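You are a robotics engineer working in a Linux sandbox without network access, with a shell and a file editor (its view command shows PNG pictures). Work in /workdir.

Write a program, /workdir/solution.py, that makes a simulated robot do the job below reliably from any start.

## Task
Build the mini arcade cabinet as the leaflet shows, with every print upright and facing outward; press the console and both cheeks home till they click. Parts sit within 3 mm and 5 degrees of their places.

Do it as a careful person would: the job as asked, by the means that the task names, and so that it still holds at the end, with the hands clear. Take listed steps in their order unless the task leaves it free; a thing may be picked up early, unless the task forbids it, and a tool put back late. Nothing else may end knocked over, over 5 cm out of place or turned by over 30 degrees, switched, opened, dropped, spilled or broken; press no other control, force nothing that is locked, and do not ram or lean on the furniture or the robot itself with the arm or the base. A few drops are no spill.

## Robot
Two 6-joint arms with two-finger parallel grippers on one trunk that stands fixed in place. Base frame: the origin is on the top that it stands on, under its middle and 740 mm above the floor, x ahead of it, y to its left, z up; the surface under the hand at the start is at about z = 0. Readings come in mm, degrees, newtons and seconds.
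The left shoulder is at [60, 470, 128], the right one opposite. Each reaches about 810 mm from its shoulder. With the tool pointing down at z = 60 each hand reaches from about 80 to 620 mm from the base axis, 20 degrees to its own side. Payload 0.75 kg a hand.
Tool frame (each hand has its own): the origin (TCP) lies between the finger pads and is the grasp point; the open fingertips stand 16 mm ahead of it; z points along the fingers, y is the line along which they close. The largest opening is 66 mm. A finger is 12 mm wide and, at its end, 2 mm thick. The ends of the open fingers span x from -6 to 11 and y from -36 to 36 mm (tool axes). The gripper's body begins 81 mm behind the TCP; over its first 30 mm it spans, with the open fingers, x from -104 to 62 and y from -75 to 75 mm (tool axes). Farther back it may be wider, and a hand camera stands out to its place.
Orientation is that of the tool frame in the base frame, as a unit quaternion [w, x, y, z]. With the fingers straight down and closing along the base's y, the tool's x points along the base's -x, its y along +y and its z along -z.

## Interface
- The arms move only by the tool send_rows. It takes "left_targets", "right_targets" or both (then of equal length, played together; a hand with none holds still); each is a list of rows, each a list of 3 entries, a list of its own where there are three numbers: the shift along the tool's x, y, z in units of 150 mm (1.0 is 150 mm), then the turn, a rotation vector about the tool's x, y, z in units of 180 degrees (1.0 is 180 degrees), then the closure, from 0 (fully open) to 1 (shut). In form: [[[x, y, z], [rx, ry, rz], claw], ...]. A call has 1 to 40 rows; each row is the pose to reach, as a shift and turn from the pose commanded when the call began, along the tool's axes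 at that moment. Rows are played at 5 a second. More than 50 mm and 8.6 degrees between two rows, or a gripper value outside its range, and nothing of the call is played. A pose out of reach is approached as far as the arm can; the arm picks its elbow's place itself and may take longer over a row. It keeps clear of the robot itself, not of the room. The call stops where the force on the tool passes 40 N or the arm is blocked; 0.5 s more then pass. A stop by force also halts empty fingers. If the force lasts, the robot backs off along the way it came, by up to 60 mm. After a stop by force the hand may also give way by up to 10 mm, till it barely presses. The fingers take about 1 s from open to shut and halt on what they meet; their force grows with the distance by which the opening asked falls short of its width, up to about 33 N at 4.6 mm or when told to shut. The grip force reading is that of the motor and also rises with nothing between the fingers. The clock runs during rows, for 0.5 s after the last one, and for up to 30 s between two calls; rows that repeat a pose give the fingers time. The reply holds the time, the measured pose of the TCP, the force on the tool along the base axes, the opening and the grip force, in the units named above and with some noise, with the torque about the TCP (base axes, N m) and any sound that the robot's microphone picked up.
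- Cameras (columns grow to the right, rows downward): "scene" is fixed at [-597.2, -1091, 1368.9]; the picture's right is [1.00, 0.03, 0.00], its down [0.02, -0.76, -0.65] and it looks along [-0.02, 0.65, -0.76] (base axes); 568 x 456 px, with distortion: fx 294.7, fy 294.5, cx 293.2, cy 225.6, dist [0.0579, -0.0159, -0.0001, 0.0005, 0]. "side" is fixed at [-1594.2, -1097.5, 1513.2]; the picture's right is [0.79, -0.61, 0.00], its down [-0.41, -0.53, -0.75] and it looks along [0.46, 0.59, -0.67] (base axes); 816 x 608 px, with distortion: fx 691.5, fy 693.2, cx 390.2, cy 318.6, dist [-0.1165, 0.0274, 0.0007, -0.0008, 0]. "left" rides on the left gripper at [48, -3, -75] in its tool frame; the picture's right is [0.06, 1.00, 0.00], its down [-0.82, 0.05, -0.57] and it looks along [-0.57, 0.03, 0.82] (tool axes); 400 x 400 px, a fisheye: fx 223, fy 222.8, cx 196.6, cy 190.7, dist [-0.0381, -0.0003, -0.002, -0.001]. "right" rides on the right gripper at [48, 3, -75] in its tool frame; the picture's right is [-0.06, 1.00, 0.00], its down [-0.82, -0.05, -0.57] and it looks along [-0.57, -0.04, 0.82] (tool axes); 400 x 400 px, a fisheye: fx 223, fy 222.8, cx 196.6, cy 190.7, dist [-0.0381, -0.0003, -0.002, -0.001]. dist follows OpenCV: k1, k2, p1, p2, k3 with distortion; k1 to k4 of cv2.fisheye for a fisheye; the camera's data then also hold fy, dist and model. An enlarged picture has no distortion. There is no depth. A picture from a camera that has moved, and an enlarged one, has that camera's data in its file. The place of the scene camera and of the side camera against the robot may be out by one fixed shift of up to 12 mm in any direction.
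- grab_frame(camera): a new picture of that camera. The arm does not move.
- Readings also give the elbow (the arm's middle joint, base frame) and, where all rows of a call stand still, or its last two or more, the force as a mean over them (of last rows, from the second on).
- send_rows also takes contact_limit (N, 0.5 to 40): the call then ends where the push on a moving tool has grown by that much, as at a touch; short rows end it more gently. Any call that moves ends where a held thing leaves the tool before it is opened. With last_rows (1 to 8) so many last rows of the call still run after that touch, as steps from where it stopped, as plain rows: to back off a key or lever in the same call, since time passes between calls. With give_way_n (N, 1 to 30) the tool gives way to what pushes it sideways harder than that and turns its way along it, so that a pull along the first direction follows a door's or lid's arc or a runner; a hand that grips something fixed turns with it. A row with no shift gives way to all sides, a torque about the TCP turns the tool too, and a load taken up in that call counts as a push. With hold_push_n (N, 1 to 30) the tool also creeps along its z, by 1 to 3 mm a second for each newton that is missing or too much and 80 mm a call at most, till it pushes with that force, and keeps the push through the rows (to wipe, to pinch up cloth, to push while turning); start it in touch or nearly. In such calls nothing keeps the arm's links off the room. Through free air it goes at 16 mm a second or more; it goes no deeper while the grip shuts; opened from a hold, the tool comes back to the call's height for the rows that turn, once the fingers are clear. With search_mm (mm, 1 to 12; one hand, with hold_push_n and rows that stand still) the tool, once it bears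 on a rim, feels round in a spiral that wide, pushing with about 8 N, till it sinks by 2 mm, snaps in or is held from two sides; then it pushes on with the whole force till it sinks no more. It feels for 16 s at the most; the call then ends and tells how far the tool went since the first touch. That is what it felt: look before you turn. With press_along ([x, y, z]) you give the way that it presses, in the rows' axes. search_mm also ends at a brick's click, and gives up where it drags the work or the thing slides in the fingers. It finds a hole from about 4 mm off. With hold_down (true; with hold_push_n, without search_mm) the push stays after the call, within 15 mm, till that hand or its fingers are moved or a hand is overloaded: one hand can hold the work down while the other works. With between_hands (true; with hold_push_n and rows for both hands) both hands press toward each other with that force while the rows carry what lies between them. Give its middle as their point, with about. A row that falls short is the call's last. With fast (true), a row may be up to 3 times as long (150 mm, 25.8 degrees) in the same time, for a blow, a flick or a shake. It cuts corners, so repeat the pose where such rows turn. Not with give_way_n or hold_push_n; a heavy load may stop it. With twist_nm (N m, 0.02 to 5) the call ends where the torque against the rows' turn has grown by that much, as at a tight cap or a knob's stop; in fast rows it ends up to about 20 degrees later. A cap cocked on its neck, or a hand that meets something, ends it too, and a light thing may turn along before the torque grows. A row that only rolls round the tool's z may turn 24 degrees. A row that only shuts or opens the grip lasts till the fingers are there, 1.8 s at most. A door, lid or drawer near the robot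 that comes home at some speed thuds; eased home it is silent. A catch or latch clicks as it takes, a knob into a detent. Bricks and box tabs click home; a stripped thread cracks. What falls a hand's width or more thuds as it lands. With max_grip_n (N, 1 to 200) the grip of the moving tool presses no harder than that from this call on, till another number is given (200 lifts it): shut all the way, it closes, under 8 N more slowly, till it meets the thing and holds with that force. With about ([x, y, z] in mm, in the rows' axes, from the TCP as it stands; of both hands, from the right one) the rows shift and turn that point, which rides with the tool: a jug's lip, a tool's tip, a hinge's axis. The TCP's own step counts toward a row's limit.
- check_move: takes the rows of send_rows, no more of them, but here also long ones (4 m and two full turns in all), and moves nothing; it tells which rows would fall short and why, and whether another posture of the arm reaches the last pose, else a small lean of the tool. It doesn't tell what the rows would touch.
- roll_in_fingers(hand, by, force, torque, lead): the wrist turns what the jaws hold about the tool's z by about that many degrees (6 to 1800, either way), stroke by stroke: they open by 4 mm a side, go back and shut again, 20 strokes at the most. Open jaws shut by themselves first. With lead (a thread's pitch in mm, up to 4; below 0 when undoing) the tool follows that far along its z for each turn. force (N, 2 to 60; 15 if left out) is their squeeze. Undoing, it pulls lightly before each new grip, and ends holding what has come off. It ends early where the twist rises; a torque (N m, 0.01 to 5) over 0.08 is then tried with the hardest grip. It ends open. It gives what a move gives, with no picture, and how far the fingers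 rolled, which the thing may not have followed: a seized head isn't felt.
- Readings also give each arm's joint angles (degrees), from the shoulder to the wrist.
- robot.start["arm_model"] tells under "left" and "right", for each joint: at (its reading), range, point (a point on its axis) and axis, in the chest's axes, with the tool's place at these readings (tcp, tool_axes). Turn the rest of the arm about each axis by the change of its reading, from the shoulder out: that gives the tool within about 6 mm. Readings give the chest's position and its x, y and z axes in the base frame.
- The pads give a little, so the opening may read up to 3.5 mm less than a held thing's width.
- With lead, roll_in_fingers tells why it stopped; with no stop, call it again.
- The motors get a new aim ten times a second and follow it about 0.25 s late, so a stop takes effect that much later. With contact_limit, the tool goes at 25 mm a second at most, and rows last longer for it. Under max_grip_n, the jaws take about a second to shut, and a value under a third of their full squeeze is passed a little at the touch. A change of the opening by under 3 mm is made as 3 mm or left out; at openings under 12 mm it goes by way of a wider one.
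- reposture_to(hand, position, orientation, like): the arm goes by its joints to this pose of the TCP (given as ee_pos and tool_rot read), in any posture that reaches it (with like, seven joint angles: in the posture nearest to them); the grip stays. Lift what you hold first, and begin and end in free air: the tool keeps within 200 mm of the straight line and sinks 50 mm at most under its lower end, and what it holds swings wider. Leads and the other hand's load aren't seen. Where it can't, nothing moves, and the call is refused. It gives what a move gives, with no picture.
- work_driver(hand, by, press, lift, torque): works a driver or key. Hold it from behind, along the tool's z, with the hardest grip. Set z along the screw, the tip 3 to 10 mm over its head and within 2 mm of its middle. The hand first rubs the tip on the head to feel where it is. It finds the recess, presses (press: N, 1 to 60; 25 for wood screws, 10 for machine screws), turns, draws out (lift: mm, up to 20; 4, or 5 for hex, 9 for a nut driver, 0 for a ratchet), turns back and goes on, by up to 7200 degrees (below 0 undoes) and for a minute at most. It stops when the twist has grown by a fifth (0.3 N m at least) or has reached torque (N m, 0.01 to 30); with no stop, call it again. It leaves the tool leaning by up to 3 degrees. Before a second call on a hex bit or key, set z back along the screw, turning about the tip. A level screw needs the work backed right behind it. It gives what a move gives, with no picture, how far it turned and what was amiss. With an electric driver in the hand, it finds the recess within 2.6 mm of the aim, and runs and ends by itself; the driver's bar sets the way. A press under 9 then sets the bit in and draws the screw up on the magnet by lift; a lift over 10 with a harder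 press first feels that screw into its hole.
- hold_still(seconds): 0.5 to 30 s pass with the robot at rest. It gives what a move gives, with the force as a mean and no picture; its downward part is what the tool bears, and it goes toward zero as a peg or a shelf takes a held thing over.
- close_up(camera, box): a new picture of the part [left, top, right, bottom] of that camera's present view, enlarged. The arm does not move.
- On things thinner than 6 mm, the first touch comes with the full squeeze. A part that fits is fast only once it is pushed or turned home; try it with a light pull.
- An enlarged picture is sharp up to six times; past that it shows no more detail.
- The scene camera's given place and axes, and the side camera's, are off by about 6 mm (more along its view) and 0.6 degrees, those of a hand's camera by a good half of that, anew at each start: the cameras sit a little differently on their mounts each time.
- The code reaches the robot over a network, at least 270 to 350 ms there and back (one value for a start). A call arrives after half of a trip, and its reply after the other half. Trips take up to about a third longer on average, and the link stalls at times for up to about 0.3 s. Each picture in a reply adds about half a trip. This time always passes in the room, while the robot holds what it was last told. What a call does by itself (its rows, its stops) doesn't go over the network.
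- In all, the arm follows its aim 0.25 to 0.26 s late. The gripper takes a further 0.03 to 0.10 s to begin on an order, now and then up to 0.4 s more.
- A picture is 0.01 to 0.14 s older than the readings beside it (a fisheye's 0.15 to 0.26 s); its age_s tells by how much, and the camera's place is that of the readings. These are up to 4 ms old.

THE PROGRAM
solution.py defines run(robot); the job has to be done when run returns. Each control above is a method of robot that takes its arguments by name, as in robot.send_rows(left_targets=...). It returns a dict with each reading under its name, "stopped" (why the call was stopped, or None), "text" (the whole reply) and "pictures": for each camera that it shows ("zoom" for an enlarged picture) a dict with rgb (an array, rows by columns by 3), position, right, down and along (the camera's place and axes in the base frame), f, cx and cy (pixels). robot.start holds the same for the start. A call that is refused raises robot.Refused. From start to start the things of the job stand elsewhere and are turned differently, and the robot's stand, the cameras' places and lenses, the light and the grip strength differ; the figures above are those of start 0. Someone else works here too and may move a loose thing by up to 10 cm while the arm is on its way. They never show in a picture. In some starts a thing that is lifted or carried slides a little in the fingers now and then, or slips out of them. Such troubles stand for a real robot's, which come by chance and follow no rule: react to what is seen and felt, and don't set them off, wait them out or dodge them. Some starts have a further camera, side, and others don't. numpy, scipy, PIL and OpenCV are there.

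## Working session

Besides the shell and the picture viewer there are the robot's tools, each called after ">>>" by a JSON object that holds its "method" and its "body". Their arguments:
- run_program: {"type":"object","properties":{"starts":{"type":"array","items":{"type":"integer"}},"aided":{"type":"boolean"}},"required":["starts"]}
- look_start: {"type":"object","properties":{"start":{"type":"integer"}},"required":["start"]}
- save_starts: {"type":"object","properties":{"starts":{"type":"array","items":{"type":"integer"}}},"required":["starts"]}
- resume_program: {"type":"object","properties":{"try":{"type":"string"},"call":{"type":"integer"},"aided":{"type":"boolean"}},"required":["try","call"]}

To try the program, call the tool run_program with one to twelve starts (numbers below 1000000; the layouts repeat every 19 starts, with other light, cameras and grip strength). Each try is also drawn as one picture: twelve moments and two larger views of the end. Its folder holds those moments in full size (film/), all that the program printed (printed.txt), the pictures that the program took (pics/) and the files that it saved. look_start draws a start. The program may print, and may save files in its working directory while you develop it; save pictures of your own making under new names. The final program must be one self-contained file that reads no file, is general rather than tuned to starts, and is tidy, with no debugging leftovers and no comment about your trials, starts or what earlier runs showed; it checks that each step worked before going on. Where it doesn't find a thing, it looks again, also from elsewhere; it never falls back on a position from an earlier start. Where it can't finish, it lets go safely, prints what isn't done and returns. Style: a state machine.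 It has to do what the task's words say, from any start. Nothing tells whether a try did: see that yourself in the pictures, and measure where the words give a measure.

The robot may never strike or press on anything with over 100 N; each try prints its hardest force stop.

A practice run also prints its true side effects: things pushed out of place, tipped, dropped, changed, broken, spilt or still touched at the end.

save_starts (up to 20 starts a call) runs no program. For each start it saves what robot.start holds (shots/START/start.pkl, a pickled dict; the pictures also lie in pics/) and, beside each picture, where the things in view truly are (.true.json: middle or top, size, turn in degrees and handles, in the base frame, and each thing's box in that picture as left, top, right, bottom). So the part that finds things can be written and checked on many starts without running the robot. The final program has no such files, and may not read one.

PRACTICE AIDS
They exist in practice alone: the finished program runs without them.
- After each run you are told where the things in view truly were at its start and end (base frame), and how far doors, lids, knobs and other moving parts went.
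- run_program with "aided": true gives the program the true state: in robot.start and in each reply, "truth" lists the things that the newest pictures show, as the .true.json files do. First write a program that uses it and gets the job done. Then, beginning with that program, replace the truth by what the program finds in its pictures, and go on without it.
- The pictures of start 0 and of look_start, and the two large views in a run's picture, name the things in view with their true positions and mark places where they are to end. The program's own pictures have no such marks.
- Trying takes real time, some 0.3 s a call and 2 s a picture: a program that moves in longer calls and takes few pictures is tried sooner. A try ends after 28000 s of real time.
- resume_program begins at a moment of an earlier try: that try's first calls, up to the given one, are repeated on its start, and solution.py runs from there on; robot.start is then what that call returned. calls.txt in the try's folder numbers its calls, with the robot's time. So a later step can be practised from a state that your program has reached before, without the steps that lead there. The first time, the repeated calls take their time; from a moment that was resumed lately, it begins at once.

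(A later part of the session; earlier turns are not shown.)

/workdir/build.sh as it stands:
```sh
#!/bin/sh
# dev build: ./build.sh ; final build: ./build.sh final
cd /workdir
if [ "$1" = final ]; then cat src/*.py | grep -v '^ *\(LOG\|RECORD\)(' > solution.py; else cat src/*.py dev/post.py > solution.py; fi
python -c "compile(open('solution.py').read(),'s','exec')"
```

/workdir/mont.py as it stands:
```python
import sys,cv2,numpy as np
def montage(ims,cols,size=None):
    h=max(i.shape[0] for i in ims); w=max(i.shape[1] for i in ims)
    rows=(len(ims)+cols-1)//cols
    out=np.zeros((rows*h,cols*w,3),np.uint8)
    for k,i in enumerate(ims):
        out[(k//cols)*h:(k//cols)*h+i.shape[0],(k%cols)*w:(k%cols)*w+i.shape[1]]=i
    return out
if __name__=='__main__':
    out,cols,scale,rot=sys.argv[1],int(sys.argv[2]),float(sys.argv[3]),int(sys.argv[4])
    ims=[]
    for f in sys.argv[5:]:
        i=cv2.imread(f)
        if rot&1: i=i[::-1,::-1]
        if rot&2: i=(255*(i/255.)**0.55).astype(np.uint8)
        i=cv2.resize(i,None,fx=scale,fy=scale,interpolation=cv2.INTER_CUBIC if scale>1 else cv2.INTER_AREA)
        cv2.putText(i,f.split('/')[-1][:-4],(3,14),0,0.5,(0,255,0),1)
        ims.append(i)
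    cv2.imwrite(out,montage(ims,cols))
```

```bash
cd /workdir && cat src/f_bench.py
```

```text
# --------------------------------------------------------------------------
# Planning where the arms go and where they look from.
# --------------------------------------------------------------------------


class Bench:
    """The robot and what is known of the things before it."""

    def __init__(self, robot):
        self.robot, self.reply, self.fresh = robot, robot.start, True
        self.estimate = Estimate()
        self.left, self.right = self.arms = Arm(self, "left"), Arm(self, "right")
        self.things = []
        self.unknown_height = 150.0
        self.clicks = 0
        self.rng = np.random.default_rng(0)

    def add(self, name, shape):
        self.things.append(Thing(self.estimate, name, shape))
        return self.things[-1]

    def call(self, control, **arguments):
        self.reply, self.fresh = getattr(self.robot, control)(**arguments), True
        for arm in self.arms:
            arm.read(self.reply)
        self.clicks += bool(re.search(r"heard:.*(snap|click)", self.reply["text"]))
        return self.reply

    def freshen(self):
        """Makes sure that the readings are as new as the picture about to be taken, for the arms creep."""
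        if not self.fresh:
            self.call("hold_still", seconds=0.5)
        self.fresh = False

    def other(self, arm):
        return self.left if arm is self.right else self.right

    def nearer(self, point):
        return self.left if point[1] >= 0 else self.right

    def clearance(self, arm, joints, skip=(), width=None, beside=None):
        """The free distance round an arm in each posture; beside are the other arm's postures to allow for."""
        centres, radii = arm.balls(joints, width)
        x, y, z = centres.transpose(2, 0, 1)
        ground = np.interp(z - radii - self.unknown_height, [-500, 12, 70, 1000], [-500, 12, 22, 950]) + radii
        mast = np.minimum(np.hypot(x, y) - 26, np.maximum(np.hypot(x, y) - 56, z - 100))
        gaps = [ground, mast, np.minimum(450 + 0.4 * z, 560) - x]
        gaps += [np.maximum(np.hypot(x - one.shoulder[0], y - one.shoulder[1]) - 85, z - 190) for one in self.arms]
        gaps += [thing.shape.distance(thing.place(), centres) for thing in self.things
                 if thing not in (*skip, self.left.load, self.right.load)]
        partner = self.other(arm)
        for posture in [partner.joints] if beside is None else beside:
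            others, sizes = partner.balls(posture)
            gaps.append((cdist(centres.reshape(-1, 3), others[0]) - sizes - 5).min(1).reshape(x.shape))
        return (np.min(gaps, axis=0) - radii).min(1)

    def find_way(self, arm, goal, margin=22.0):
        """Postures that lead to a goal clear of everything known: two random trees, grown till they meet."""
        ends = np.array([arm.joints, goal])
        at_ends = np.minimum(self.clearance(arm, ends), 12) - 2
        tips = link_frames(arm.shoulder, ends)[-1][:, :3, 3]

        def steps(a, b):
            return int(np.max(abs(b - a) / [2, 2, 3, 5, 5, 9])) + 2

        def clear(a, b):
            way = np.linspace(a, b, steps(a, b))
            distances = cdist(link_frames(arm.shoulder, way)[-1][:, :3, 3], tips)
            return (self.clearance(arm, way) >= np.minimum(margin, (at_ends + 0.12 * distances).min(1))).all()

        def shortened(way):
            if len(way) < 3:
                return way
            farthest = next((k for k in range(len(way) - 1, 1, -1) if clear(way[0], way[k])), 1)
            return way[:1] + shortened(way[farthest:])

        if clear(*ends):
            return [goal]
        trees = [[[end]] for end in ends]
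        for attempt in range(1500):
            side = attempt % 2
            branch = trees[side][self.rng.integers(len(trees[side]))]
            size = min(30 + 3 * attempt, self.rng.uniform(20, 150))
            tool = link_frames(arm.shoulder, branch[-1])[-1]
            via = solve_joints(arm.shoulder, shift(*size * (0.5 * self.rng.normal(size=3) + 0.7 * UP)) @ tool)
            via += self.rng.uniform(0, 1, 6) ** 5 * (ends[1 - side] - via)
            if within_range(via) and via[1] > min(-5, *ends[:, 1]) and clear(branch[-1], via):
                trees[side].append(branch + [via])
                nearest = min(trees[1 - side], key=lambda other: steps(via, other[-1]))
                if clear(via, nearest[-1]):
                    way = branch + [via] + nearest[::-1]
                    LOG("  way", arm.name, attempt, at_ends, goal)
                    return shortened(way[::-1] if side else way)[1:]
        raise Trouble(f"there is no clear way for the {arm.name} arm")

    def travel(self, arm, goal):
        arm.move(*self.find_way(arm, goal), stride=22 if arm.load else 32, rest=1)

    def park(self, arm):
        side = np.sign(arm.shoulder[1])
        rest = arm.joints_for(pose(turn([0, 0, -30 * side]) @ turn([0, 180, 0]), (320, 330 * side, 270)))
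        if abs(rest - arm.joints).max() > 6:
            self.travel(arm, rest)

    def viewpoint(self, arm, points, toward, distance, beside=None, scene=None):
        """A free posture from which a hand's camera sees these points, from near one of these directions."""
        middle = np.mean(points, axis=0)
        grid = np.meshgrid(np.arange(0, 360, 15), (12, 22, 33, 45, 58, 72, 84), (1, 1.25, 1.6), (8, 27),
                           np.arange(0, 360, 30))
        bearing, rise, farther, raised, roll = (values.ravel() for values in grid)
        facing = Rotation.from_euler("ZYZ", np.c_[bearing, -90 - rise, roll], degrees=True)
        outward = -facing.apply(UP)
        cameras = np.tile(np.eye(4), (len(bearing), 1, 1))
        cameras[:, :3, :3] = (facing * Rotation.from_rotvec(np.outer(raised, [-RAD, 0, 0]))).as_matrix()
        cameras[:, :3, 3] = middle + outward * (distance * farther)[:, None]
        joints = arm.joints_for(cameras @ inverse(arm.camera.local))
        astray = np.arccos(np.clip(outward @ unit(np.atleast_2d(toward)).T, -1, 1)).min(1) / RAD
        costs = (astray + 30 * (farther - 1) + 10 * (raised < 15)
                 + 0.04 * abs(joints - arm.joints).sum(1) + 0.05 * abs(joints[:, 3]))
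        chosen = np.flatnonzero(within_range(joints, 4) & (joints[:, 1] > -5) & (abs(joints[:, [0, 3]]) < 105).all(1))
        chosen = chosen[np.argsort(costs[chosen])][:2500]
        chosen = chosen[self.clearance(arm, joints[chosen], beside=beside) > 18] if len(chosen) else []
        scene = scene or [(thing.shape, thing.place()) for thing in self.things]
        best, hidden = None, {}
        for k in chosen:
            if best is not None and costs[k] >= costs[best]:
                break
            eye = tuple(cameras[k, :3, 3].round())
            if eye not in hidden:
                rays = np.subtract(points, eye)
                depth = trace([(shape, inverse(shift(*eye)) @ place) for shape, place in scene], unit(rays), UP)[0]
                hidden[eye] = np.mean(depth < np.linalg.norm(rays, axis=1) - 6)
            costs[k] += 90 * hidden[eye]
            if best is None or costs[k] < costs[best]:
                best = k
        if best is None:
            raise Trouble(f"the {arm.name} arm has no free place to look from")
        LOG("  view", arm.name, bearing[best], rise[best], farther[best], raised[best], roll[best], costs[best], astray[best])
        return joints[best]

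    def face(self, arm, point, toward, distance, skip=()):
        """Brings a hand's camera to look at a point, with the other arm out of the way."""
        self.park(self.other(arm))
        scene = [(thing.shape, thing.place()) for thing in self.things if thing not in skip]
        self.travel(arm, self.viewpoint(arm, [point], toward, distance, scene=scene))


# --------------------------------------------------------------------------
# Finding things and keeping track of them.
# --------------------------------------------------------------------------


def level(frame, height=0.0):
    return flat_pose(frame[0, 3], frame[1, 3], height, yaw_of(frame))


class Eyes:
    LOOKOUTS = [(200, 0), (190, 235), (190, -235), (200, -1), (70, -235), (310, -235), (90, 235), (300, 235),
                (200, -120), (200, 120), (220, -360), (220, 360)]

    def __init__(self, bench):
        self.bench, self.estimate = bench, bench.estimate

    def look(self, arm, things, middle=None, radius=None):
        """Takes a picture and corrects the estimate by it. Returns the share of each thing's outline in it."""
        picture = arm.picture(middle, radius)
        sightings = self.estimate.measure(arm.camera, picture, things)
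        if min(sighting.share for sighting in sightings.values()) < 0.68:
            for thing, wider in self.estimate.measure(arm.camera, picture, things, SHOVE).items():
                if wider.share > max(sightings[thing].share + 0.1, SURE):
                    sightings[thing] = wider
        RECORD(arm, picture, sightings)
        self.estimate.absorb(arm.camera, sightings)
        return [sightings[thing].share for thing in things]

    def look_at(self, arm, thing):
        return self.look(arm, [thing], thing.middle(), 1.15 * np.linalg.norm(thing.shape.half) + 5)[0]

    def try_place(self, arm, picture, thing, place, spread):
        """Fits a thing and its riders to a picture near a place. Returns their mean share and the sightings."""
        thing.put(arm.camera, inverse(arm.camera.place()) @ place, spread)
        sightings = self.estimate.measure(arm.camera, picture, [*thing.riders(), thing])
        shares = sorted(sighting.share for sighting in sightings.values())
        return np.mean(shares[-3:]), sightings

    def accept(self, arm, thing, sightings):
        """Stands a thing where it was sighted: on the table or, if it is small, perhaps on a tray."""
        place = arm.camera.place() @ sightings[thing].pose
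        if thing.shape.half[:2].min() > 50:
            thing.put(None, level(place), doubt(40, 0.3, 0.1, 20))
        else:
            thing.put(None, level(place, 3), doubt(40, 3, 1.5, 20))
        self.estimate.absorb(arm.camera, sightings)

    def identify(self, arm, thing, places):
        """Decides by an enlarged picture at which of these places, and which way round, a thing stands."""
        middle = thing.shape.middle
        radius = np.linalg.norm(thing.shape.half)
        picture = arm.picture(carry(places[0], middle + 50 * UP * bool(thing.riders())), 1.1 * radius + 10)
        about_face = shift(*middle) @ flat_pose(0, 0, 0, 180) @ shift(*-middle)
        trials = [self.try_place(arm, picture, thing, place @ way, doubt(3, 3, 1.5, 3))
                  for place in places for way in (np.eye(4), about_face)]
        share, sightings = max(trials, key=lambda trial: trial[0])
        LOG("  identify", thing.name, [round(float(trial[0]), 2) for trial in trials])
        RECORD(arm, picture, sightings)
        if share >= SURE:
            self.accept(arm, thing, sightings)
        else:
            thing.forget()
        return share >= SURE

    def recognise(self, arm, thing, around, reach):
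        """Searches the hand camera's whole view for a thing."""
        thing.forget()
        picture, camera = arm.picture(), arm.camera.place()
        group = [(thing.shape, np.eye(4))] + [(rider.shape, rider.local) for rider in thing.riders()]
        rated = []
        for score, place in search(picture, camera, group, self.estimate.scene(camera), around, reach):
            share, sightings = self.try_place(arm, picture, thing, place, doubt(5, 7, 2.5, 5))
            if score > 0.12 and share > 0.35:
                rated.append((score + share, camera @ sightings[thing].pose))
        thing.forget()
        rated.sort(key=lambda entry: -entry[0])
        LOG("  recognise", thing.name, [(round(float(a), 2), *p[:2, 3].round().astype(int).tolist()) for a, p in rated[:4]])
        places = [place for rating, place in rated if rating > rated[0][0] - 0.25]
        while places:
            near = [apart(place, places[0])[0] < 25 for place in places]
            if self.identify(arm, thing, [place for place, close in zip(places, near) if close]):
                return True
            places = [place for place, close in zip(places, near) if not close]
        return False

    def locate(self, thing, near):
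        """Looks for a thing from one place after the other, beginning near a point."""
        for x, y in sorted(self.LOOKOUTS, key=lambda spot: np.hypot(*np.subtract(spot, near[:2]))):
            arm = self.bench.nearer((x, y))
            self.bench.face(arm, (x, y, 20), [0, 0.3 * np.sign(arm.shoulder[1]), 1], 320, self.bench.things[1:])
            if self.recognise(arm, thing, (x, y), 160):
                LOG("found", thing.name, thing.place()[:3, 3], yaw_of(thing.place()))
                return
        raise Trouble(f"the {thing.name} is not to be seen standing anywhere")

    def examine(self, thing, sides):
        """Measures a thing anew from one of these directions (in its own axes); seeks it if it has moved."""
        for _ in range(2):
            place, middle = thing.place(), thing.middle()
            if middle[2] > 0:
                arm = self.bench.nearer(middle)
                self.bench.face(arm, middle, np.array(sides) @ place[:3, :3].T, 190, [thing])
                if self.identify(arm, thing, [thing.place()]):
                    return
                if self.recognise(arm, thing, middle, 80):
                    continue
            self.locate(thing, middle)

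    def locate_board(self, arm, board):
        """Finds the leaflet, which leans at the far side of the table, so that the arms can keep off it."""
        for toward in ([-1, 0.3, 0.9], [-1, 0.7, 1.2]):
            self.bench.face(arm, (490, 0, 120), toward, 400)
            picture = arm.picture()
            trials = [self.try_place(arm, picture, board, flat_pose(x, y, 0, -90), doubt(22, 1, 0.3, 10))
                      for x in (470, 510, 550) for y in range(-120, 121, 48)]
            share, sightings = max(trials, key=lambda trial: trial[0])
            RECORD(arm, picture, sightings)
            board.put(None, level(arm.camera.place() @ sightings[board].pose), NUDGE)
            LOG("found", board.name, board.place()[:3, 3], yaw_of(board.place()))
            if share >= SURE:
                return
```

```bash
cd /workdir && cat src/g_job.py; cat dev/post.py; cat dev/rec.py
```

```text
# --------------------------------------------------------------------------
# The steps of the leaflet.
# --------------------------------------------------------------------------


@dataclass
class Step:
    name: str
    shape: Shape
    seat: tuple                 # the part's place in the plinth's frame
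    entry: float                # how far it slides down from where it first engages
    hold: tuple                 # where the fingertips take it
    width: float                # how thick it is there
    crosswise: bool = False     # whether the fingers close along its x instead of its y
    leans: tuple = (0,)         # how far the hand may lean about the closing line
    clicks: bool = False
    on_cheeks: bool = False     # whether the cheeks guide it instead of the plinth
    stored: tuple = None        # its place in the rack
    shows: tuple = ((0.3, -1, 1.2), (-0.3, -1, 1.2), (0.3, 1, 1.2), (-0.3, 1, 1.2))  # from where it is best seen

    def grips(self):
        """The tool poses, in the part's frame, in which a hand can hold it, each with its lean."""
        for yaw in (0, 180):
            for lean in self.leans:
                facing = turn([0, 0, yaw + 90 * self.crosswise]) @ turn([0, 180 + lean, 0])
                yield pose(facing, self.hold) @ inverse(FINGERTIPS), lean


def leaflet_steps():
    panel_leans = (0, 5, -5, 9, -9, 13, -13, 17, -17)
    corners = tuple((x, y, 0.9) for x in (-1, 1) for y in (-0.9, 0.9))
    return [
        Step("plinth", plinth_shape(), (0, 0, 0), 0, (0, 24, 21), 21.6),
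        Step("battery", battery_shape(), (0, 24, 19.7), 7.3, (0, 0, 14), 16, shows=corners),
        Step("console", console_shape(), (0, -20, 19.7), 10.3, (0, 0, 24), 44, clicks=True, shows=corners),
        Step("yellow cheek", cheek_shape(-1), (-45, 0, 9.7), 10.3, (2, 9, 105), 10, crosswise=True, clicks=True,
             stored=(-42, 45, 5), shows=corners),
        Step("black cheek", cheek_shape(1), (45, 0, 9.7), 10.3, (-2, 9, 105), 10, crosswise=True, clicks=True,
             stored=(42, 45, 5), shows=corners),
        Step("service panel", service_shape(), (0, 40, 19.7), 140, (0, 0, 98), 4, leans=panel_leans, on_cheeks=True,
             stored=(0, -28, 5), shows=((0.6, 1, 0.9), (-0.6, 1, 0.9))),
        Step("screen panel", screen_shape(), (0, 9, 70.7), 89, (0, 0, 62), 4, leans=panel_leans, on_cheeks=True,
             stored=(0, -72, 5), shows=((0.6, -1, 0.9), (-0.6, -1, 0.9))),
        Step("roof", roof_shape(), (0, 20, 150.7), 9, (0, 0, 4), 58.6, leans=(0, 6, -6, 12, -12), on_cheeks=True,
             shows=((0.6, -1, 0.5), (-0.6, -1, 0.5), (0.6, 1, 0.5), (-0.6, 1, 0.5)))]


# --------------------------------------------------------------------------
# The state machine. Each state is a method that returns the next state.
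# --------------------------------------------------------------------------


class Job:
    HOVER = 18.0
    MOST_SETBACKS = 7
    SLIP = np.diag(np.square([1.2, 0.2, 1.2, 1.0, 1.5, 0.4]))

    def __init__(self, robot):
        self.bench = Bench(robot)
        self.eyes = Eyes(self.bench)
        self.steps = leaflet_steps()
        self.leaflet = self.bench.add("leaflet", leaflet_shape())
        self.rack, self.tray = self.bench.add("rack", rack_shape()), self.bench.add("tray", tray_shape())
        self.parts = [self.bench.add(step.name, step.shape) for step in self.steps]
        self.plinth = self.parts[0]
        self.done = self.setbacks = 0
        self.arm = self.grip = self.site = self.origin = None

    @property
    def step(self):
        return self.steps[self.done]

    @property
    def part(self):
        return self.parts[self.done]

    @property
    def watcher(self):
        return self.bench.other(self.arm)

    def run(self):
        state = self.survey
        while state:
            LOG("STATE", state.__name__, self.done, self.bench.reply["time"])
            try:
                state = state()
            except (Trouble, self.bench.robot.Refused) as trouble:
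                print(f"In the state '{state.__name__}': {trouble}")
                LOG("TROUBLE", trouble)
                self.setbacks += 1
                state = self.recover if self.setbacks <= self.MOST_SETBACKS else self.finish

    # What the states share.

    def hosts(self):
        """The fitted parts that guide the present one, with their steps."""
        pairs = list(zip(self.parts, self.steps))
        return [pair for pair in pairs if pair[1].crosswise] if self.step.on_cheeks else pairs[:1]

    def goal(self, height=0.0):
        """The present part's pose at a height over its seat."""
        if self.part is self.plinth:
            return self.site @ shift(z=height)
        places = [host.place() @ shift(*np.subtract(self.step.seat, step.seat)) for host, step in self.hosts()]
        return between(places[0], places[-1], 0.5) @ shift(z=height)

    def offset(self, height=0.0):
        return pose_twist(inverse(self.goal(height)) @ self.part.place())

    def posture(self, height):
        return self.arm.joints_for(self.goal(height) @ inverse(self.part.local))

    def ease(self, arm, step, grip, start, seats):
        """How well within its reach an arm takes a part with this grip from a start to each of these seats."""
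        heights = (0, step.entry + self.HOVER + 6)
        tools = [start @ grip, shift(z=45) @ start @ grip] + [shift(z=height) @ seats @ grip for height in heights]
        ease = 15.0
        for joints in map(arm.joints_for, tools):
            room = np.minimum(joints - JOINT_RANGES[:, 0], JOINT_RANGES[:, 1] - joints).min(-1)
            ease = np.minimum(ease, np.minimum(room, np.interp(joints[..., 1], [-30, -11, -7], [1, 5, 15])))
        return ease

    def choose_site(self):
        """A free place for the plinth at which every part can be brought in by one of the arms."""
        sites = np.array([flat_pose(x, y, 0, yaw) for x in range(165, 226, 15) for y in range(-60, 61, 5)
                          for yaw in (-104, -95, -85, -76)])
        ease = [np.max([self.ease(arm, step, grip, part.place(), sites @ shift(*step.seat)) - 0.1 * abs(lean)
                        for arm in self.bench.arms for grip, lean in step.grips()], axis=0)
                for part, step in zip(self.parts, self.steps)]
        others = [thing for thing in self.bench.things if thing is not self.plinth]
        theirs = np.vstack([carry(thing.place(), thing.shape.corners) for thing in others])
        own = np.array([carry(site, self.plinth.shape.corners) for site in sites])
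        gap = np.min([thing.shape.distance(thing.place(), own).min(1) for thing in others]
                     + [[self.plinth.shape.distance(site, theirs).min() for site in sites]], axis=0)
        merit = (np.interp(ease, [-50, 1, 7, 14], [-500, 0, 12, 16]).sum(0) + np.interp(gap, [-50, 7, 20], [-500, 7, 11])
                 - 0.1 * abs(sites[:, 0, 3] - 195) + 0.1 * np.array([yaw_of(site) for site in sites]))
        LOG("site", sites[merit.argmax()][:2, 3], yaw_of(sites[merit.argmax()]), np.array(ease)[:, merit.argmax()], gap[merit.argmax()])
        return sites[merit.argmax()]

    def choose_grip(self):
        """The arm and the grip with the most room and reach."""
        start, seat, options = self.part.place(), self.goal(), []
        for arm in self.bench.arms:
            for grip, lean in self.step.grips():
                ease = self.ease(arm, self.step, grip, start, seat)
                postures = arm.joints_for(np.array([start @ grip, shift(z=45) @ start @ grip, seat @ grip]))
                rooms = self.bench.clearance(arm, postures, [self.part, self.plinth, self.tray, self.rack],
                                             min(self.step.width + 12, WIDEST), beside=[])
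                if ease > 0:
                    merit = np.minimum(rooms, 12).sum() + ease - 0.3 * abs(lean) - 0.02 * abs(postures[:, 5]).max()
                    options.append((merit, arm, grip))
                    LOG("  option", arm.name, lean, merit, ease, rooms, postures[:, 5])
        if not options:
            raise Trouble(f"neither hand can take the {self.step.name} to its place")
        return max(options, key=lambda option: option[0])[1:]

    def holding(self):
        return self.arm is not None and self.arm.load is not None and -3 < self.arm.width - self.step.width < 3

    def check_hold(self):
        if not self.holding():
            raise Trouble(f"the fingers are {self.arm.width:.1f} mm apart, so they don't hold the {self.step.name}")

    def allow_slip(self):
        """Allows that the part has slid or swung between the fingertips."""
        self.check_hold()
        lever = adjoint(inverse(self.part.local) @ FINGERTIPS)
        self.part.loosen(lever @ self.SLIP @ lever.T)

    def watch(self, arm, height, radius):
        """Looks at the part and its hosts together. Returns the part's share and the best of the hosts'."""
        hosts = [host for host, _ in self.hosts()]
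        *shares, own = self.eyes.look(arm, [*hosts, self.part], self.goal(height)[:3, 3], radius)
        LOG("  off", self.offset(self.step.entry), pose_twist(self.grip @ self.part.local) if self.arm.load else self.offset())
        return own, max(shares)

    def rise(self, arm, height):
        """Raises a hand straight up, as far as the arm reaches."""
        for share in (1, 0.8, 0.6, 0.4, 0.2):
            tool = shift(z=share * height) @ arm.tool.place()
            if within_range(arm.joints_for(tool)):
                return arm.slide(tool, 6 if arm.load else 9)

    # The states.

    def survey(self):
        """Finds everything, and learns from several views of the plinth where the hands truly are."""
        bench, eyes = self.bench, self.eyes
        for arm in bench.arms:
            arm.fix_command()
        for part, step in zip(self.parts, self.steps):
            if step.stored:
                part.put(self.rack, shift(*step.stored), doubt(0.7, 0.3, 1.5, 1))
        eyes.locate(self.plinth, (200, 0))
        eyes.locate(self.rack, (200, 200))
        bench.unknown_height = 50.0
        self.calibrate(bench.left, [(0, 0.3, 1), (-0.7, 0.7, 1)])
        eyes.locate_board(bench.left, self.leaflet)
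        self.calibrate(bench.left, [(1, 0.5, 1)])
        self.calibrate(bench.right, [(0, -0.3, 1), (1, -0.5, 1), (-0.7, -0.7, 1)])
        for part, step in zip(self.parts[1:], self.steps[1:]):
            if not step.stored:
                eyes.locate(part, (200, -200))
        eyes.locate(self.tray, (200, -200))
        bench.unknown_height = 0.0
        return self.find

    def calibrate(self, arm, directions):
        for toward in directions:
            self.bench.face(arm, self.plinth.middle(), toward, 200, [self.plinth])
            if toward[0] == 0:
                self.eyes.look(arm, arm.fingers, carry(arm.tool.place(), (0, 0, 2)), 50)
                self.eyes.look(arm, [self.plinth])
            if self.eyes.look_at(arm, self.plinth) < SURE and not self.eyes.recognise(arm, self.plinth, self.plinth.middle(), 80):
                raise Trouble("the plinth is no longer where it was seen")

    def find(self):
        """Measures the next part where it stands now and decides how to take it."""
        self.arm = None
        self.eyes.examine(self.part, self.step.shows)
        if self.part is self.plinth:
            self.site = self.choose_site()
        self.arm, self.grip = self.choose_grip()
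        return self.grasp

    def grasp(self):
        arm, part, step = self.arm, self.part, self.step
        point = inverse(self.grip) @ shift(*step.hold)
        top = part.shape.high[2] - step.hold[2]
        self.bench.park(self.watcher)
        self.bench.travel(arm, arm.joints_for(shift(z=top + 40) @ part.place() @ self.grip))
        self.eyes.look_at(arm, part)
        arm.opening = min(step.width + 18, WIDEST)
        arm.slide(shift(z=top + 12) @ part.place() @ self.grip)
        share = self.eyes.look(arm, [part], carry(part.place(), step.hold), 65)[0]
        target = part.place() @ shift(*step.hold)
        if share < 0.35 or np.hypot(*arm.offset(point, target)[:2]) > 12:
            raise Trouble(f"the {step.name} is no longer under the hand")
        arm.settle(point, target @ shift(z=top + 10), across=2, height=5, angle=1.2)
        if not arm.lower(point, target, 0.8, 5) and arm.offset(point, target)[2] > 3:
            raise Trouble(f"the fingers met something on their way round the {step.name}")
        arm.set_jaws(0)
        self.origin, arm.load = part.place(), part
        askew = pose_twist(inverse(FINGERTIPS) @ part.place_in(arm.tool) @ self.grip @ FINGERTIPS)
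        LOG("gripped", step.name, arm.width, self.bench.reply[arm.name + "_grip_force"], askew)
        part.put(arm.tool, FINGERTIPS @ twist_pose(askew * [1, 0, 1, 1, 1, 0]) @ inverse(self.grip @ FINGERTIPS), 0)
        self.allow_slip()
        return self.carry_over

    def carry_over(self):
        """Lifts the part and brings it over its seat."""
        arm, step = self.arm, self.step
        self.rise(arm, 20 if self.part is self.plinth else 35)
        self.allow_slip()
        self.eyes.look_at(arm, self.part)
        LOG("lifted", pose_twist(self.grip @ self.part.local))
        if self.part is self.plinth:
            arm.move(arm.joints_for(self.goal(20) @ self.grip), stride=12)
            self.allow_slip()
            self.eyes.look_at(arm, self.part)
            return self.seat
        heights = step.entry + self.HOVER + np.array([35, 25, 15, 6, 0])
        self.bench.travel(arm, self.posture(next((h for h in heights if within_range(self.posture(h), 3)), heights[-1])))
        return self.align

    def align(self):
        """Looks at the part and its seat with both cameras, and lines them up."""
        bench, arm, step = self.bench, self.arm, self.step
        self.allow_slip()
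        self.watch(arm, step.entry + 10, 90)
        arm.slide(self.goal(step.entry + self.HOVER) @ inverse(self.part.local))
        foot = step.shape.corners[step.shape.corners[:, 2] < 0.1]
        scene = [(frame.shape, frame.place()) for frame in [*bench.things, arm.tool, *arm.fingers]]
        toward = np.array(step.shows) @ self.goal()[:3, :3].T + bench.rng.normal(size=3) * 0.4 * bool(self.setbacks)
        bench.travel(self.watcher, bench.viewpoint(self.watcher, carry(self.goal(step.entry + 3), foot), toward, 185,
                                                   [arm.joints, self.posture(0)], scene))
        self.allow_slip()
        own, host = self.watch(self.watcher, step.entry + 0.6 * step.shape.half[2], 75 + 0.5 * step.shape.half[2])
        if host < SEEN:
            raise Trouble("the cabinet is not where it was")
        arm.settle(self.part.local, self.goal(step.entry + 12), across=2, height=3, angle=0.7)
        self.watch(self.watcher, step.entry + 10, 70)
        return self.enter

    def feel_in(self, goal):
        """Sways the part while it rests lightly on a rim. Returns whether it then sank."""
        sunk = 0.0
        for x, y in ((1.3, 0), (-1.3, 0), (0, 2), (0, -2), (2.6, 0), (-2.6, 0), (0, 0)):
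            for _ in range(3):
                sunk += self.arm.steer(self.part.local, goal @ shift(x, y), 0.1)
                if sunk > 2.5:
                    return True
        return False

    def enter(self):
        """Eases the part into the mouth of its seat and checks by eye that it is in."""
        arm, step = self.arm, self.step
        mouth = self.goal(step.entry)
        self.bench.clicks = 0
        if not arm.lower(self.part.local, mouth, -5, 1.3) and self.feel_in(mouth):
            arm.lower(self.part.local, mouth, -5, 1.3)
        self.allow_slip()
        self.plinth.loosen(doubt(0.7, 0, 0, 0.4))
        self.watch(self.watcher, step.entry + 10, 70)
        if self.offset(step.entry)[2] > -3:
            raise Trouble(f"the {step.name} stands on the rim of its seat")
        return self.seat

    def seat(self):
        """Slides the part down till it bears, and presses it home if it is one that clicks."""
        arm, step, goal = self.arm, self.step, self.goal()
        for _ in range(3):
            if arm.lower(self.part.local, goal, 4, 5):
                arm.lower(self.part.local, goal, -8, 1.5)
            if self.offset()[2] < 3 or not self.feel_in(goal):
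                break
        self.check_hold()
        if self.offset()[2] > 3:
            raise Trouble(f"the {step.name} sticks {self.offset()[2]:.0f} mm above its seat")
        if step.clicks:
            arm.press(FINGERTIPS, lambda: self.bench.clicks)
            if not self.bench.clicks:
                raise Trouble(f"the {step.name} did not click")
        return self.release

    def let_go(self):
        arm, part, step = self.arm, self.part, self.step
        part.put(None, part.place(), NUDGE)
        arm.load = None
        arm.send([shift(z=3) @ arm.command])
        arm.set_jaws(step.width + 10)
        self.rise(arm, part.shape.high[2] - step.hold[2] + 30)
        arm.set_jaws(WIDEST)

    def release(self):
        self.let_go()
        return self.check

    def check(self):
        """Measures the part that was let go against its seat."""
        part, step = self.part, self.step
        self.plinth.put(None, level(self.plinth.place()), doubt(2, 0.3, 0.1, 1.5))
        if part is self.plinth:
            if self.eyes.look_at(self.arm, part) < SURE or max(apart(part.place(), self.site)) > 8:
                raise Trouble("the plinth does not stand where it was set down")
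        else:
            part.put(self.plinth, inverse(self.plinth.place()) @ self.goal(), doubt(1, 1.5, 1, 1))
            shares = [self.watch(arm, max(step.entry - 20, 25), 90)[0] for arm in (self.watcher, self.arm)]
            distance, angle = apart(part.place(), self.goal())
            LOG("placed", step.name, self.offset(), pose_twist(inverse(shift(*step.seat)) @ part.local), np.array(shares) * 100)
            if max(shares) < SEEN or distance > 2.5 or angle > 3:
                raise Trouble(f"the {step.name} is not seen in its seat")
            part.put(self.plinth, shift(*step.seat), doubt(0.3, 0.2, 0.25, 0.25))
        self.done, self.setbacks, self.arm = self.done + 1, 0, None
        return self.find if self.done < len(self.steps) else self.finish

    def recover(self):
        """Gets the working hand clear after a setback and picks the state from which to try again."""
        arm = self.arm
        if self.bench.unknown_height:
            return self.survey
        if arm is None:
            return self.find
        if self.holding():
            self.rise(arm, max(self.HOVER + 6 - self.offset(self.step.entry)[2], 2))
            return self.align
        if arm.load:
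            self.part.put(None, level(self.part.place(), 3), SHOVE)
            arm.load = None
            arm.set_jaws(self.step.width + 10)
        self.rise(arm, 50)
        arm.set_jaws(WIDEST)
        return self.find

    def finish(self):
        """Puts back what is still held, takes the hands clear and tells what is not done."""
        for arm in self.bench.arms:
            with suppress(Trouble, self.bench.robot.Refused):
                self.bench.park(arm)
        left = [step.name for step in self.steps[self.done:]]
        print("Not done: " + ", ".join(left) if left else "The cabinet is built.")


def run(robot):
    Job(robot).run()

import pickle, time, traceback, os
np.set_printoptions(suppress=True, precision=1, linewidth=200, floatmode="fixed")
DEV = dict(rec=[], calls=0)
def LOG(*a): print(*[f"{x:.1f}" if isinstance(x, float) else np.array(x) if isinstance(x, tuple) else x for x in a], file=LOGFILE, flush=True)
LOGFILE = open("log.txt", "w")
def RECORD(arm, picture, out):
    camera, frames = arm.camera, list(out)
    nm = lambda f: getattr(f, "name", "").split(" ")[0] or ("hand" if len(f.shape.solids) == 4 else "finger%d" % np.sign(f.shape.middle[1]))
    rest = [f for f in camera.estimate.frames if f.shape and f not in frames]
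    LOG("  pic", len(DEV["rec"]), arm.name[0], " ".join(f"{nm(f)}:{(x.share or 0):.2f}({apart(f.place_in(camera), x.pose)[0]:.1f},{apart(f.place_in(camera), x.pose)[1]:.1f})" for f, x in out.items()))
    DEV["rec"].append(dict(jpg=cv2.imencode(".png", picture.rgb.astype(np.uint8))[1], lens={k: v for k, v in vars(picture).items() if k not in ("rgb", "smooth")}, up=camera.place()[2, :3], n=len(frames), cam=camera.place(),
        prior=[f.place_in(camera) for f in frames], scene=[(nm(f), out[f].pose) for f in frames] + [(nm(f), f.place_in(camera)) for f in rest], shares=[out[f].share or 0 for f in frames]))
_call = Bench.call
def call(self, control, **kw):
    r = _call(self, control, **kw)
    extra = [l for l in r["text"].split("\n") if not l.startswith(("time", "left_", "right_", "chest", "left joints", "right joints", "stops so far")) and not (control == "hold_still" and "heard" not in l)]
    if extra: LOG("   !!", r["time"], extra)
    return r
Bench.call = call
main = run
def run(robot):
    try: main(robot)
    except Exception: print(traceback.format_exc()[-700:])
    finally:
        pickle.dump(DEV["rec"], open("rec.pkl", "wb")); LOG("cpu", time.process_time())
exec(open('/workdir/dev/vis.py').read())
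import glob
def load(run): return pickle.load(open(glob.glob(f'/workdir/runs/{run}/rec.pkl')[0],'rb'))
def picture(e):
    p=Picture.__new__(Picture); vars(p).update(e['lens']); p.rgb=cv2.imdecode(e['jpg'],1).astype(np.float32); p.smooth=cv2.GaussianBlur(p.rgb,(0,0),.6); return p
SH=shapes()|{'hand':hand_shape(),'finger-1':finger_shape(-1),'finger1':finger_shape(1)}
if __name__=='__main__':
    R=load(sys.argv[1]); cols=int(sys.argv[2]); sc=float(sys.argv[3]); idx=[]
    for a in sys.argv[4:]: idx+=list(range(int(a.split(':')[0]),min(len(R),int(a.split(':')[1])))) if ':' in a else [int(a)]
    cv2.imwrite('/workdir/v/a.png',montage([draw(picture(R[k]),[(SH[n],f) for n,f in R[k]['scene']],R[k]['n']*(sc>0),R[k]['up'],abs(sc),f"{k} "+' '.join(f'{s:.2f}' for s in R[k]['shares'])) for k in idx],cols))
```

```bash
cd /workdir && sed -i "s/SH=shapes()|{'hand'/SH=shapes()|{'leaflet':leaflet_shape(),'hand'/" dev/rec.py && cat dev/vis.py && ./build.sh
```

```text
import sys,pickle,time
sys.path.insert(0,'/workdir')
from mont import montage
import os
for f in sorted(x[:-3] for x in os.listdir('/workdir/src') if x.endswith('.py')): exec(compile(open(f'/workdir/src/{f}.py').read(),f,'exec'))
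np.set_printoptions(suppress=True,precision=2,linewidth=170)
def draw(pic,scene,n,up,sc=1.5,label=''):
    im=(255*(pic.rgb[...,::-1]/255)**0.6).astype(np.uint8); im=cv2.resize(im,None,fx=sc,fy=sc,interpolation=cv2.INTER_CUBIC if sc>1 else cv2.INTER_AREA)
    for k in range(n):
        e=Edges(pic,scene,k,up)
        if e.count<1: continue
        e.search(4); pl,w=e.match(np.zeros((1,6)),2)
        for p,a in zip(e.pixels,w[0]/e.weight):
            q=((p+.5)*sc-.5).round().astype(int); im[q[1]:q[1]+1+(sc>1.2),q[0]:q[0]+1+(sc>1.2)]=(0,255,0) if a>.3 else (0,0,255)
    im=im[::-1,::-1].copy(); cv2.putText(im,label,(3,14),0,0.45,(255,0,255),1)
    return im
def cam_spread(frames,st=5,sr=2.5,own=(.5,.3)):
    H=np.vstack([adjoint(inverse(F)) for F in frames])
    return H@np.diag([st**2]*3+[sr**2]*3)@H.T+np.diag(([own[0]**2]*3+[own[1]**2]*3)*len(frames))
import inspect
from scipy.spatial import cKDTree
def refine(maker,args,views,fixed=(),rounds=3,sig=1.0,soft={}):
    """views: list of [pic, scene(with the shape first), up]"""
    P={k:v.default for k,v in inspect.signature(maker).parameters.items() if v.default is not inspect._empty}
    P0=dict(P); names=[k for k in P if k not in fixed]
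    for it in range(rounds):
        sh=maker(*args,**P); D=[]
        for n in names:
            s2=maker(*args,**{**P,n:P[n]+0.002}); _,j=cKDTree(np.c_[s2.points,abs(s2.ways)*5]).query(np.c_[sh.points,abs(sh.ways)*5])
            d=s2.points[j]-sh.points; d-=sh.ways*(d*sh.ways).sum(1,keepdims=True); d/=0.002; d[np.linalg.norm(d,axis=1)>8]=0; D.append(d)
        D=np.array(D); pw=np.array([1/soft.get(n,sig)**2 for n in names]); A=np.diag(pw); b=pw*np.array([P0[n]-P[n] for n in names]); rs=[]; shs=[]
        for v in views:
            pic,scene,up=v; scene[0]=(sh,scene[0][1])
            fr,info,s=fit_scene(pic,scene,np.diag([1.,1,1,.5,.5,.5])**2,up); scene[0]=(sh,fr[0])
            if not s[0] or s[0]<.45: continue
            e=Edges(pic,scene,0,up,1500); e.search(4); pl,w=e.match(np.zeros((1,6)),1.5); pl,w=np.where(w[0]>0,pl[0],0),w[0]/(0.3**2+(0.13*e.scale)**2)/10
            Jp=np.einsum('nk,pnk->np',e.rows[:,:3],D[:,e.chosen]); Jx=e.rows
            Hx=np.linalg.inv(Jx.T*w@Jx+np.eye(6)*.01); B=Jp.T*w@Jx
            A+=Jp.T*w@Jp-B@Hx@B.T; b+=Jp.T*w@pl-B@Hx@(Jx.T*w@pl); rs.append(np.sqrt((w*pl**2).sum()/w.sum())); shs.append(s[0])
        d=np.linalg.solve(A,b)
        for n,x in zip(names,d): P[n]+=float(x)*1.2
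        print(it,len(rs),'rms',np.mean(rs).round(3),'share',np.mean(shs).round(3))
    sd=np.sqrt(np.diag(np.linalg.inv(A)))
    print(', '.join(f'{n}={P[n]:.2f}({s:.2f})' for n,s in zip(names,sd)))
    return P
def shapes(): return dict(plinth=plinth_shape(),battery=battery_shape(),console=console_shape(),yellow=cheek_shape(-1),black=cheek_shape(1),service=service_shape(),screen=screen_shape(),roof=roof_shape(),tray=tray_shape(),rack=rack_shape())
FULL={'cabinet plinth':'plinth','battery pack':'battery','control console':'console','yellow side cheek':'yellow','black side cheek':'black','service panel':'service','screen panel':'screen','marquee roof':'roof','cabinet parts tray':'tray','panel rack':'rack'}
def true_world(truth,S):
    return {FULL[t['name']]:flat_pose(*t['centre'][:2],t['foot_top_z'][0],t['yaw'])@shift(*-S[FULL[t['name']]].middle[:2]) for t in truth if t['name'] in FULL}
def start_truth(s):
    import json,glob
    return [t for f in glob.glob(f'/workdir/shots/{s}/pics/*.true.json') for t in json.load(open(f))['things']]
```

>>> {"method": "run_program", "body": {"starts": [1,3,7,2]}}

```text
start 1: the program ran to its end; ended at 467 s after 360 calls; force stops 0; side effects: mc plinth is still touched; picture: runs/012_start1/film.png
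truly, at the start (base frame, mm): cabinet plinth middle [185.0, -29.0, 15.0], turned -18.0 degrees; battery pack middle [204.0, -260.0, 22.0], turned -90.0 degrees; service panel middle [171.0, 193.0, 74.0], turned -96.0 degrees; screen panel middle [127.0, 198.0, 49.0], turned -96.0 degrees; marquee roof middle [134.0, -260.0, 17.0], turned -90.0 degrees; control console middle [272.0, -260.0, 37.0], turned -90.0 degrees; yellow side cheek middle [246.0, 225.0, 80.0], turned -96.0 degrees; black side cheek middle [237.0, 145.0, 80.0], turned -96.0 degrees; panel rack middle [198.0, 190.0, 10.0], turned -96.0 degrees; mini cabinet leaflet middle [520.0, -25.0, 133.0], turned -87.0 degrees; cabinet parts tray middle [200.0, -260.0, 6.0], turned -90.0 degrees; yellow t-shirt middle [349.0, 467.0, 32.0], its own corners (two of the hem, then the upper outer ends) [[344.0, 546.0, 1.0], [353.0, 474.0, 1.0], [251.0, 418.0, 1.0], [426.0, 522.0, 1.0]], the middle of its top edge [327.0, 383.0, 5.0], 20% lying open; yellow filament spool middle [630.0, 501.0, 90.0], turned -105.0 degrees
truly, at the end (base frame, mm): cabinet plinth middle [295.0, 316.0, 251.0], turned -30.0 degrees; battery pack middle [204.0, -260.0, 22.0], turned -90.0 degrees; service panel middle [171.0, 193.0, 74.0], turned -96.0 degrees; screen panel middle [127.0, 198.0, 49.0], turned -96.0 degrees; marquee roof middle [134.0, -260.0, 17.0], turned -90.0 degrees; control console middle [272.0, -260.0, 37.0], turned -90.0 degrees; yellow side cheek middle [246.0, 225.0, 80.0], turned -96.0 degrees; black side cheek middle [237.0, 145.0, 80.0], turned -96.0 degrees; yellow t-shirt middle [349.0, 467.0, 32.0], its own corners (two of the hem, then the upper outer ends) [[344.0, 546.0, 1.0], [353.0,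 474.0, 1.0], [251.0, 418.0, 1.0], [426.0, 522.0, 1.0]], the middle of its top edge [327.0, 383.0, 5.0], 20% lying open; cabinet parts tray middle [200.0, -260.0, 6.0], turned -90.0 degrees; panel rack middle [198.0, 190.0, 10.0], turned -96.0 degrees; yellow filament spool middle [630.0, 501.0, 90.0], turned -105.0 degrees; mini cabinet leaflet middle [520.0, -25.0, 133.0], turned -87.0 degrees; black filament spool middle [630.0, 505.0, 30.0], turned -65.0 degrees
In the state 'seat': the plinth sticks 10 mm above its seat
In the state 'enter': the plinth stands on the rim of its seat
In the state 'enter': the plinth stands on the rim of its seat
In the state 'enter': the plinth stands on the rim of its seat
In the state 'enter': the plinth stands on the rim of its seat
In the state 'enter': the plinth stands on the rim of its seat
In the state 'enter': the plinth stands on the rim of its seat
In the state 'enter': the plinth stands on the rim of its seat
Not done: plinth, battery, console, yellow cheek, black cheek, service panel, screen panel, roof

start 3: the program ran to its end; ended at 817 s after 566 calls; force stops 0; side effects: none; picture: runs/012_start3/film.png
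truly, at the start (base frame, mm): cabinet plinth middle [216.0, -28.0, 15.0], turned -162.0 degrees; battery pack middle [225.0, -288.0, 22.0], turned -89.0 degrees; service panel middle [173.0, 189.0, 74.0], turned -86.0 degrees; screen panel middle [129.0, 186.0, 49.0], turned -86.0 degrees; marquee roof middle [48.0, -211.0, 12.0], turned -109.0 degrees; control console middle [293.0, -287.0, 37.0], turned -89.0 degrees; yellow side cheek middle [241.0, 233.0, 80.0], turned -86.0 degrees; black side cheek middle [246.0, 153.0, 80.0], turned -86.0 degrees; panel rack middle [201.0, 191.0, 10.0], turned -86.0 degrees; mini cabinet leaflet middle [509.0, 0.0, 133.0], turned -99.0 degrees; yellow t-shirt middle [349.0, 467.0, 32.0], its own corners (two of the hem, then the upper outer ends) [[345.0, 546.0, 1.0], [353.0, 474.0, 1.0], [251.0, 418.0, 1.0], [426.0, 522.0, 1.0]], the middle of its top edge [327.0, 383.0, 5.0], 20% lying open; cabinet parts tray middle [221.0, -289.0, 6.0], turned -89.0 degrees; yellow filament spool middle [630.0, 501.0, 90.0], turned -105.0 degrees; black filament spool middle [630.0, 505.0, 30.0], turned -65.0 degrees
truly, at the end (base frame, mm): cabinet plinth middle [187.0, 6.0, 15.0], turned -76.0 degrees; battery pack middle [210.0, 11.0, 37.0], turned -76.0 degrees; service panel middle [226.0, 16.0, 89.0], turned -76.0 degrees; screen panel middle [196.0, 8.0, 114.0], turned -76.0 degrees; marquee roof middle [206.0, 11.0, 163.0], turned -75.0 degrees; control console middle [168.0, 1.0, 52.0], turned -75.0 degrees; yellow side cheek middle [174.0, 47.0, 85.0], turned -76.0 degrees; black side cheek middle [196.0, -36.0, 85.0], turned -75.0 degrees; yellow t-shirt middle [349.0, 467.0, 32.0], its own corners (two of the hem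, then the upper outer ends) [[345.0, 546.0, 1.0], [353.0, 474.0, 1.0], [251.0, 418.0, 1.0], [426.0, 522.0, 1.0]], the middle of its top edge [327.0, 383.0, 5.0], 20% lying open; cabinet parts tray middle [220.0, -290.0, 6.0], turned -88.0 degrees; panel rack middle [199.0, 194.0, 10.0], turned -86.0 degrees; yellow filament spool middle [630.0, 501.0, 90.0], turned -105.0 degrees; mini cabinet leaflet middle [509.0, 0.0, 133.0], turned -99.0 degrees; black filament spool middle [630.0, 505.0, 30.0], turned -65.0 degrees
The cabinet is built.

start 7: the program ran to its end; ended at 869 s after 628 calls; force stops 0; side effects: none; picture: runs/012_start7/film.png
truly, at the start (base frame, mm): cabinet plinth middle [242.0, -30.0, 15.0], turned -98.0 degrees; battery pack middle [240.0, -301.0, 22.0], turned -38.0 degrees; service panel middle [158.0, 207.0, 74.0], turned -103.0 degrees; screen panel middle [115.0, 217.0, 49.0], turned -103.0 degrees; marquee roof middle [120.0, -258.0, 17.0], turned -98.0 degrees; control console middle [352.0, -205.0, 32.0], turned 84.0 degrees; yellow side cheek middle [236.0, 229.0, 80.0], turned -103.0 degrees; black side cheek middle [217.0, 152.0, 80.0], turned -103.0 degrees; panel rack middle [185.0, 200.0, 10.0], turned -103.0 degrees; mini cabinet leaflet middle [537.0, -72.0, 133.0], turned -99.0 degrees; cabinet parts tray middle [185.0, -267.0, 6.0], turned -98.0 degrees; yellow t-shirt middle [349.0, 467.0, 32.0], its own corners (two of the hem, then the upper outer ends) [[345.0, 546.0, 1.0], [353.0, 474.0, 1.0], [251.0, 418.0, 1.0], [426.0, 522.0, 1.0]], the middle of its top edge [327.0, 383.0, 5.0], 20% lying open
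truly, at the end (base frame, mm): cabinet plinth middle [180.0, 3.0, 15.0], turned -75.0 degrees; battery pack middle [203.0, 9.0, 37.0], turned 105.0 degrees; service panel middle [218.0, 14.0, 89.0], turned -75.0 degrees; screen panel middle [189.0, 6.0, 114.0], turned -74.0 degrees; marquee roof middle [199.0, 8.0, 163.0], turned -74.0 degrees; control console middle [161.0, -3.0, 52.0], turned -75.0 degrees; yellow side cheek middle [167.0, 44.0, 85.0], turned -74.0 degrees; black side cheek middle [190.0, -39.0, 85.0], turned -74.0 degrees; yellow t-shirt middle [349.0, 467.0, 32.0], its own corners (two of the hem, then the upper outer ends) [[345.0, 546.0, 1.0], [353.0, 474.0, 1.0], [251.0, 418.0, 1.0], [426.0, 522.0, 1.0]], the middle of its top edge [327.0, 383.0, 5.0], 20% lying open; cabinet parts tray middle [185.0, -267.0, 6.0], turned -98.0 degrees; panel rack middle [183.0, 205.0, 10.0], turned -104.0 degrees; mini cabinet leaflet middle [537.0, -72.0, 133.0], turned -99.0 degrees; yellow filament spool middle [630.0, 501.0, 90.0], turned -105.0 degrees; black filament spool middle [630.0, 505.0, 30.0], turned -65.0 degrees
In the state 'enter': the battery stands on the rim of its seat
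In the state 'enter': the console stands on the rim of its seat
In the state 'enter': the black cheek stands on the rim of its seat
The cabinet is built.

start 2: the program ran to its end; ended at 947 s after 643 calls; force stops 0; side effects: none; picture: runs/012_start2/film.png
truly, at the start (base frame, mm): cabinet plinth middle [255.0, 78.0, 15.0], turned 154.0 degrees; battery pack middle [204.0, -160.0, 22.0], turned -90.0 degrees; service panel middle [170.0, 280.0, 74.0], turned -81.0 degrees; screen panel middle [127.0, 273.0, 49.0], turned -81.0 degrees; marquee roof middle [134.0, -160.0, 17.0], turned -90.0 degrees; control console middle [272.0, -160.0, 37.0], turned -90.0 degrees; yellow side cheek middle [234.0, 330.0, 80.0], turned -81.0 degrees; black side cheek middle [247.0, 251.0, 80.0], turned -81.0 degrees; yellow t-shirt middle [349.0, 567.0, 32.0], its own corners (two of the hem, then the upper outer ends) [[344.0, 646.0, 1.0], [353.0, 574.0, 1.0], [251.0, 518.0, 1.0], [426.0, 622.0, 1.0]], the middle of its top edge [327.0, 483.0, 5.0], 20% lying open; mini cabinet leaflet middle [501.0, 61.0, 133.0], turned -99.0 degrees; cabinet parts tray middle [200.0, -160.0, 6.0], turned -90.0 degrees; panel rack middle [198.0, 284.0, 10.0], turned -81.0 degrees; yellow filament spool middle [630.0, 601.0, 90.0], turned -105.0 degrees; black filament spool middle [630.0, 605.0, 30.0], turned -65.0 degrees
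truly, at the end (base frame, mm): cabinet plinth middle [195.0, 41.0, 15.0], turned -76.0 degrees; battery pack middle [218.0, 48.0, 37.0], turned -76.0 degrees; service panel middle [234.0, 51.0, 89.0], turned -76.0 degrees; screen panel middle [204.0, 44.0, 114.0], turned -76.0 degrees; marquee roof middle [214.0, 46.0, 163.0], turned -76.0 degrees; control console middle [175.0, 36.0, 52.0], turned -75.0 degrees; yellow side cheek middle [182.0, 83.0, 85.0], turned -76.0 degrees; black side cheek middle [203.0, -1.0, 85.0], turned -76.0 degrees; panel rack middle [195.0, 288.0, 10.0], turned -82.0 degrees; yellow t-shirt middle [349.0, 567.0, 32.0], its own corners (two of the hem, then the upper outer ends) [[344.0, 646.0, 1.0], [353.0, 574.0, 1.0], [251.0, 518.0, 1.0], [426.0, 622.0, 1.0]], the middle of its top edge [327.0, 483.0, 5.0], 20% lying open; cabinet parts tray middle [199.0, -162.0, 6.0], turned -90.0 degrees; mini cabinet leaflet middle [501.0, 61.0, 133.0], turned -99.0 degrees; mug middle [640.0, -480.0, 48.0], turned -50.0 degrees
In the state 'enter': the battery stands on the rim of its seat
In the state 'enter': the console stands on the rim of its seat
The cabinet is built.
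```

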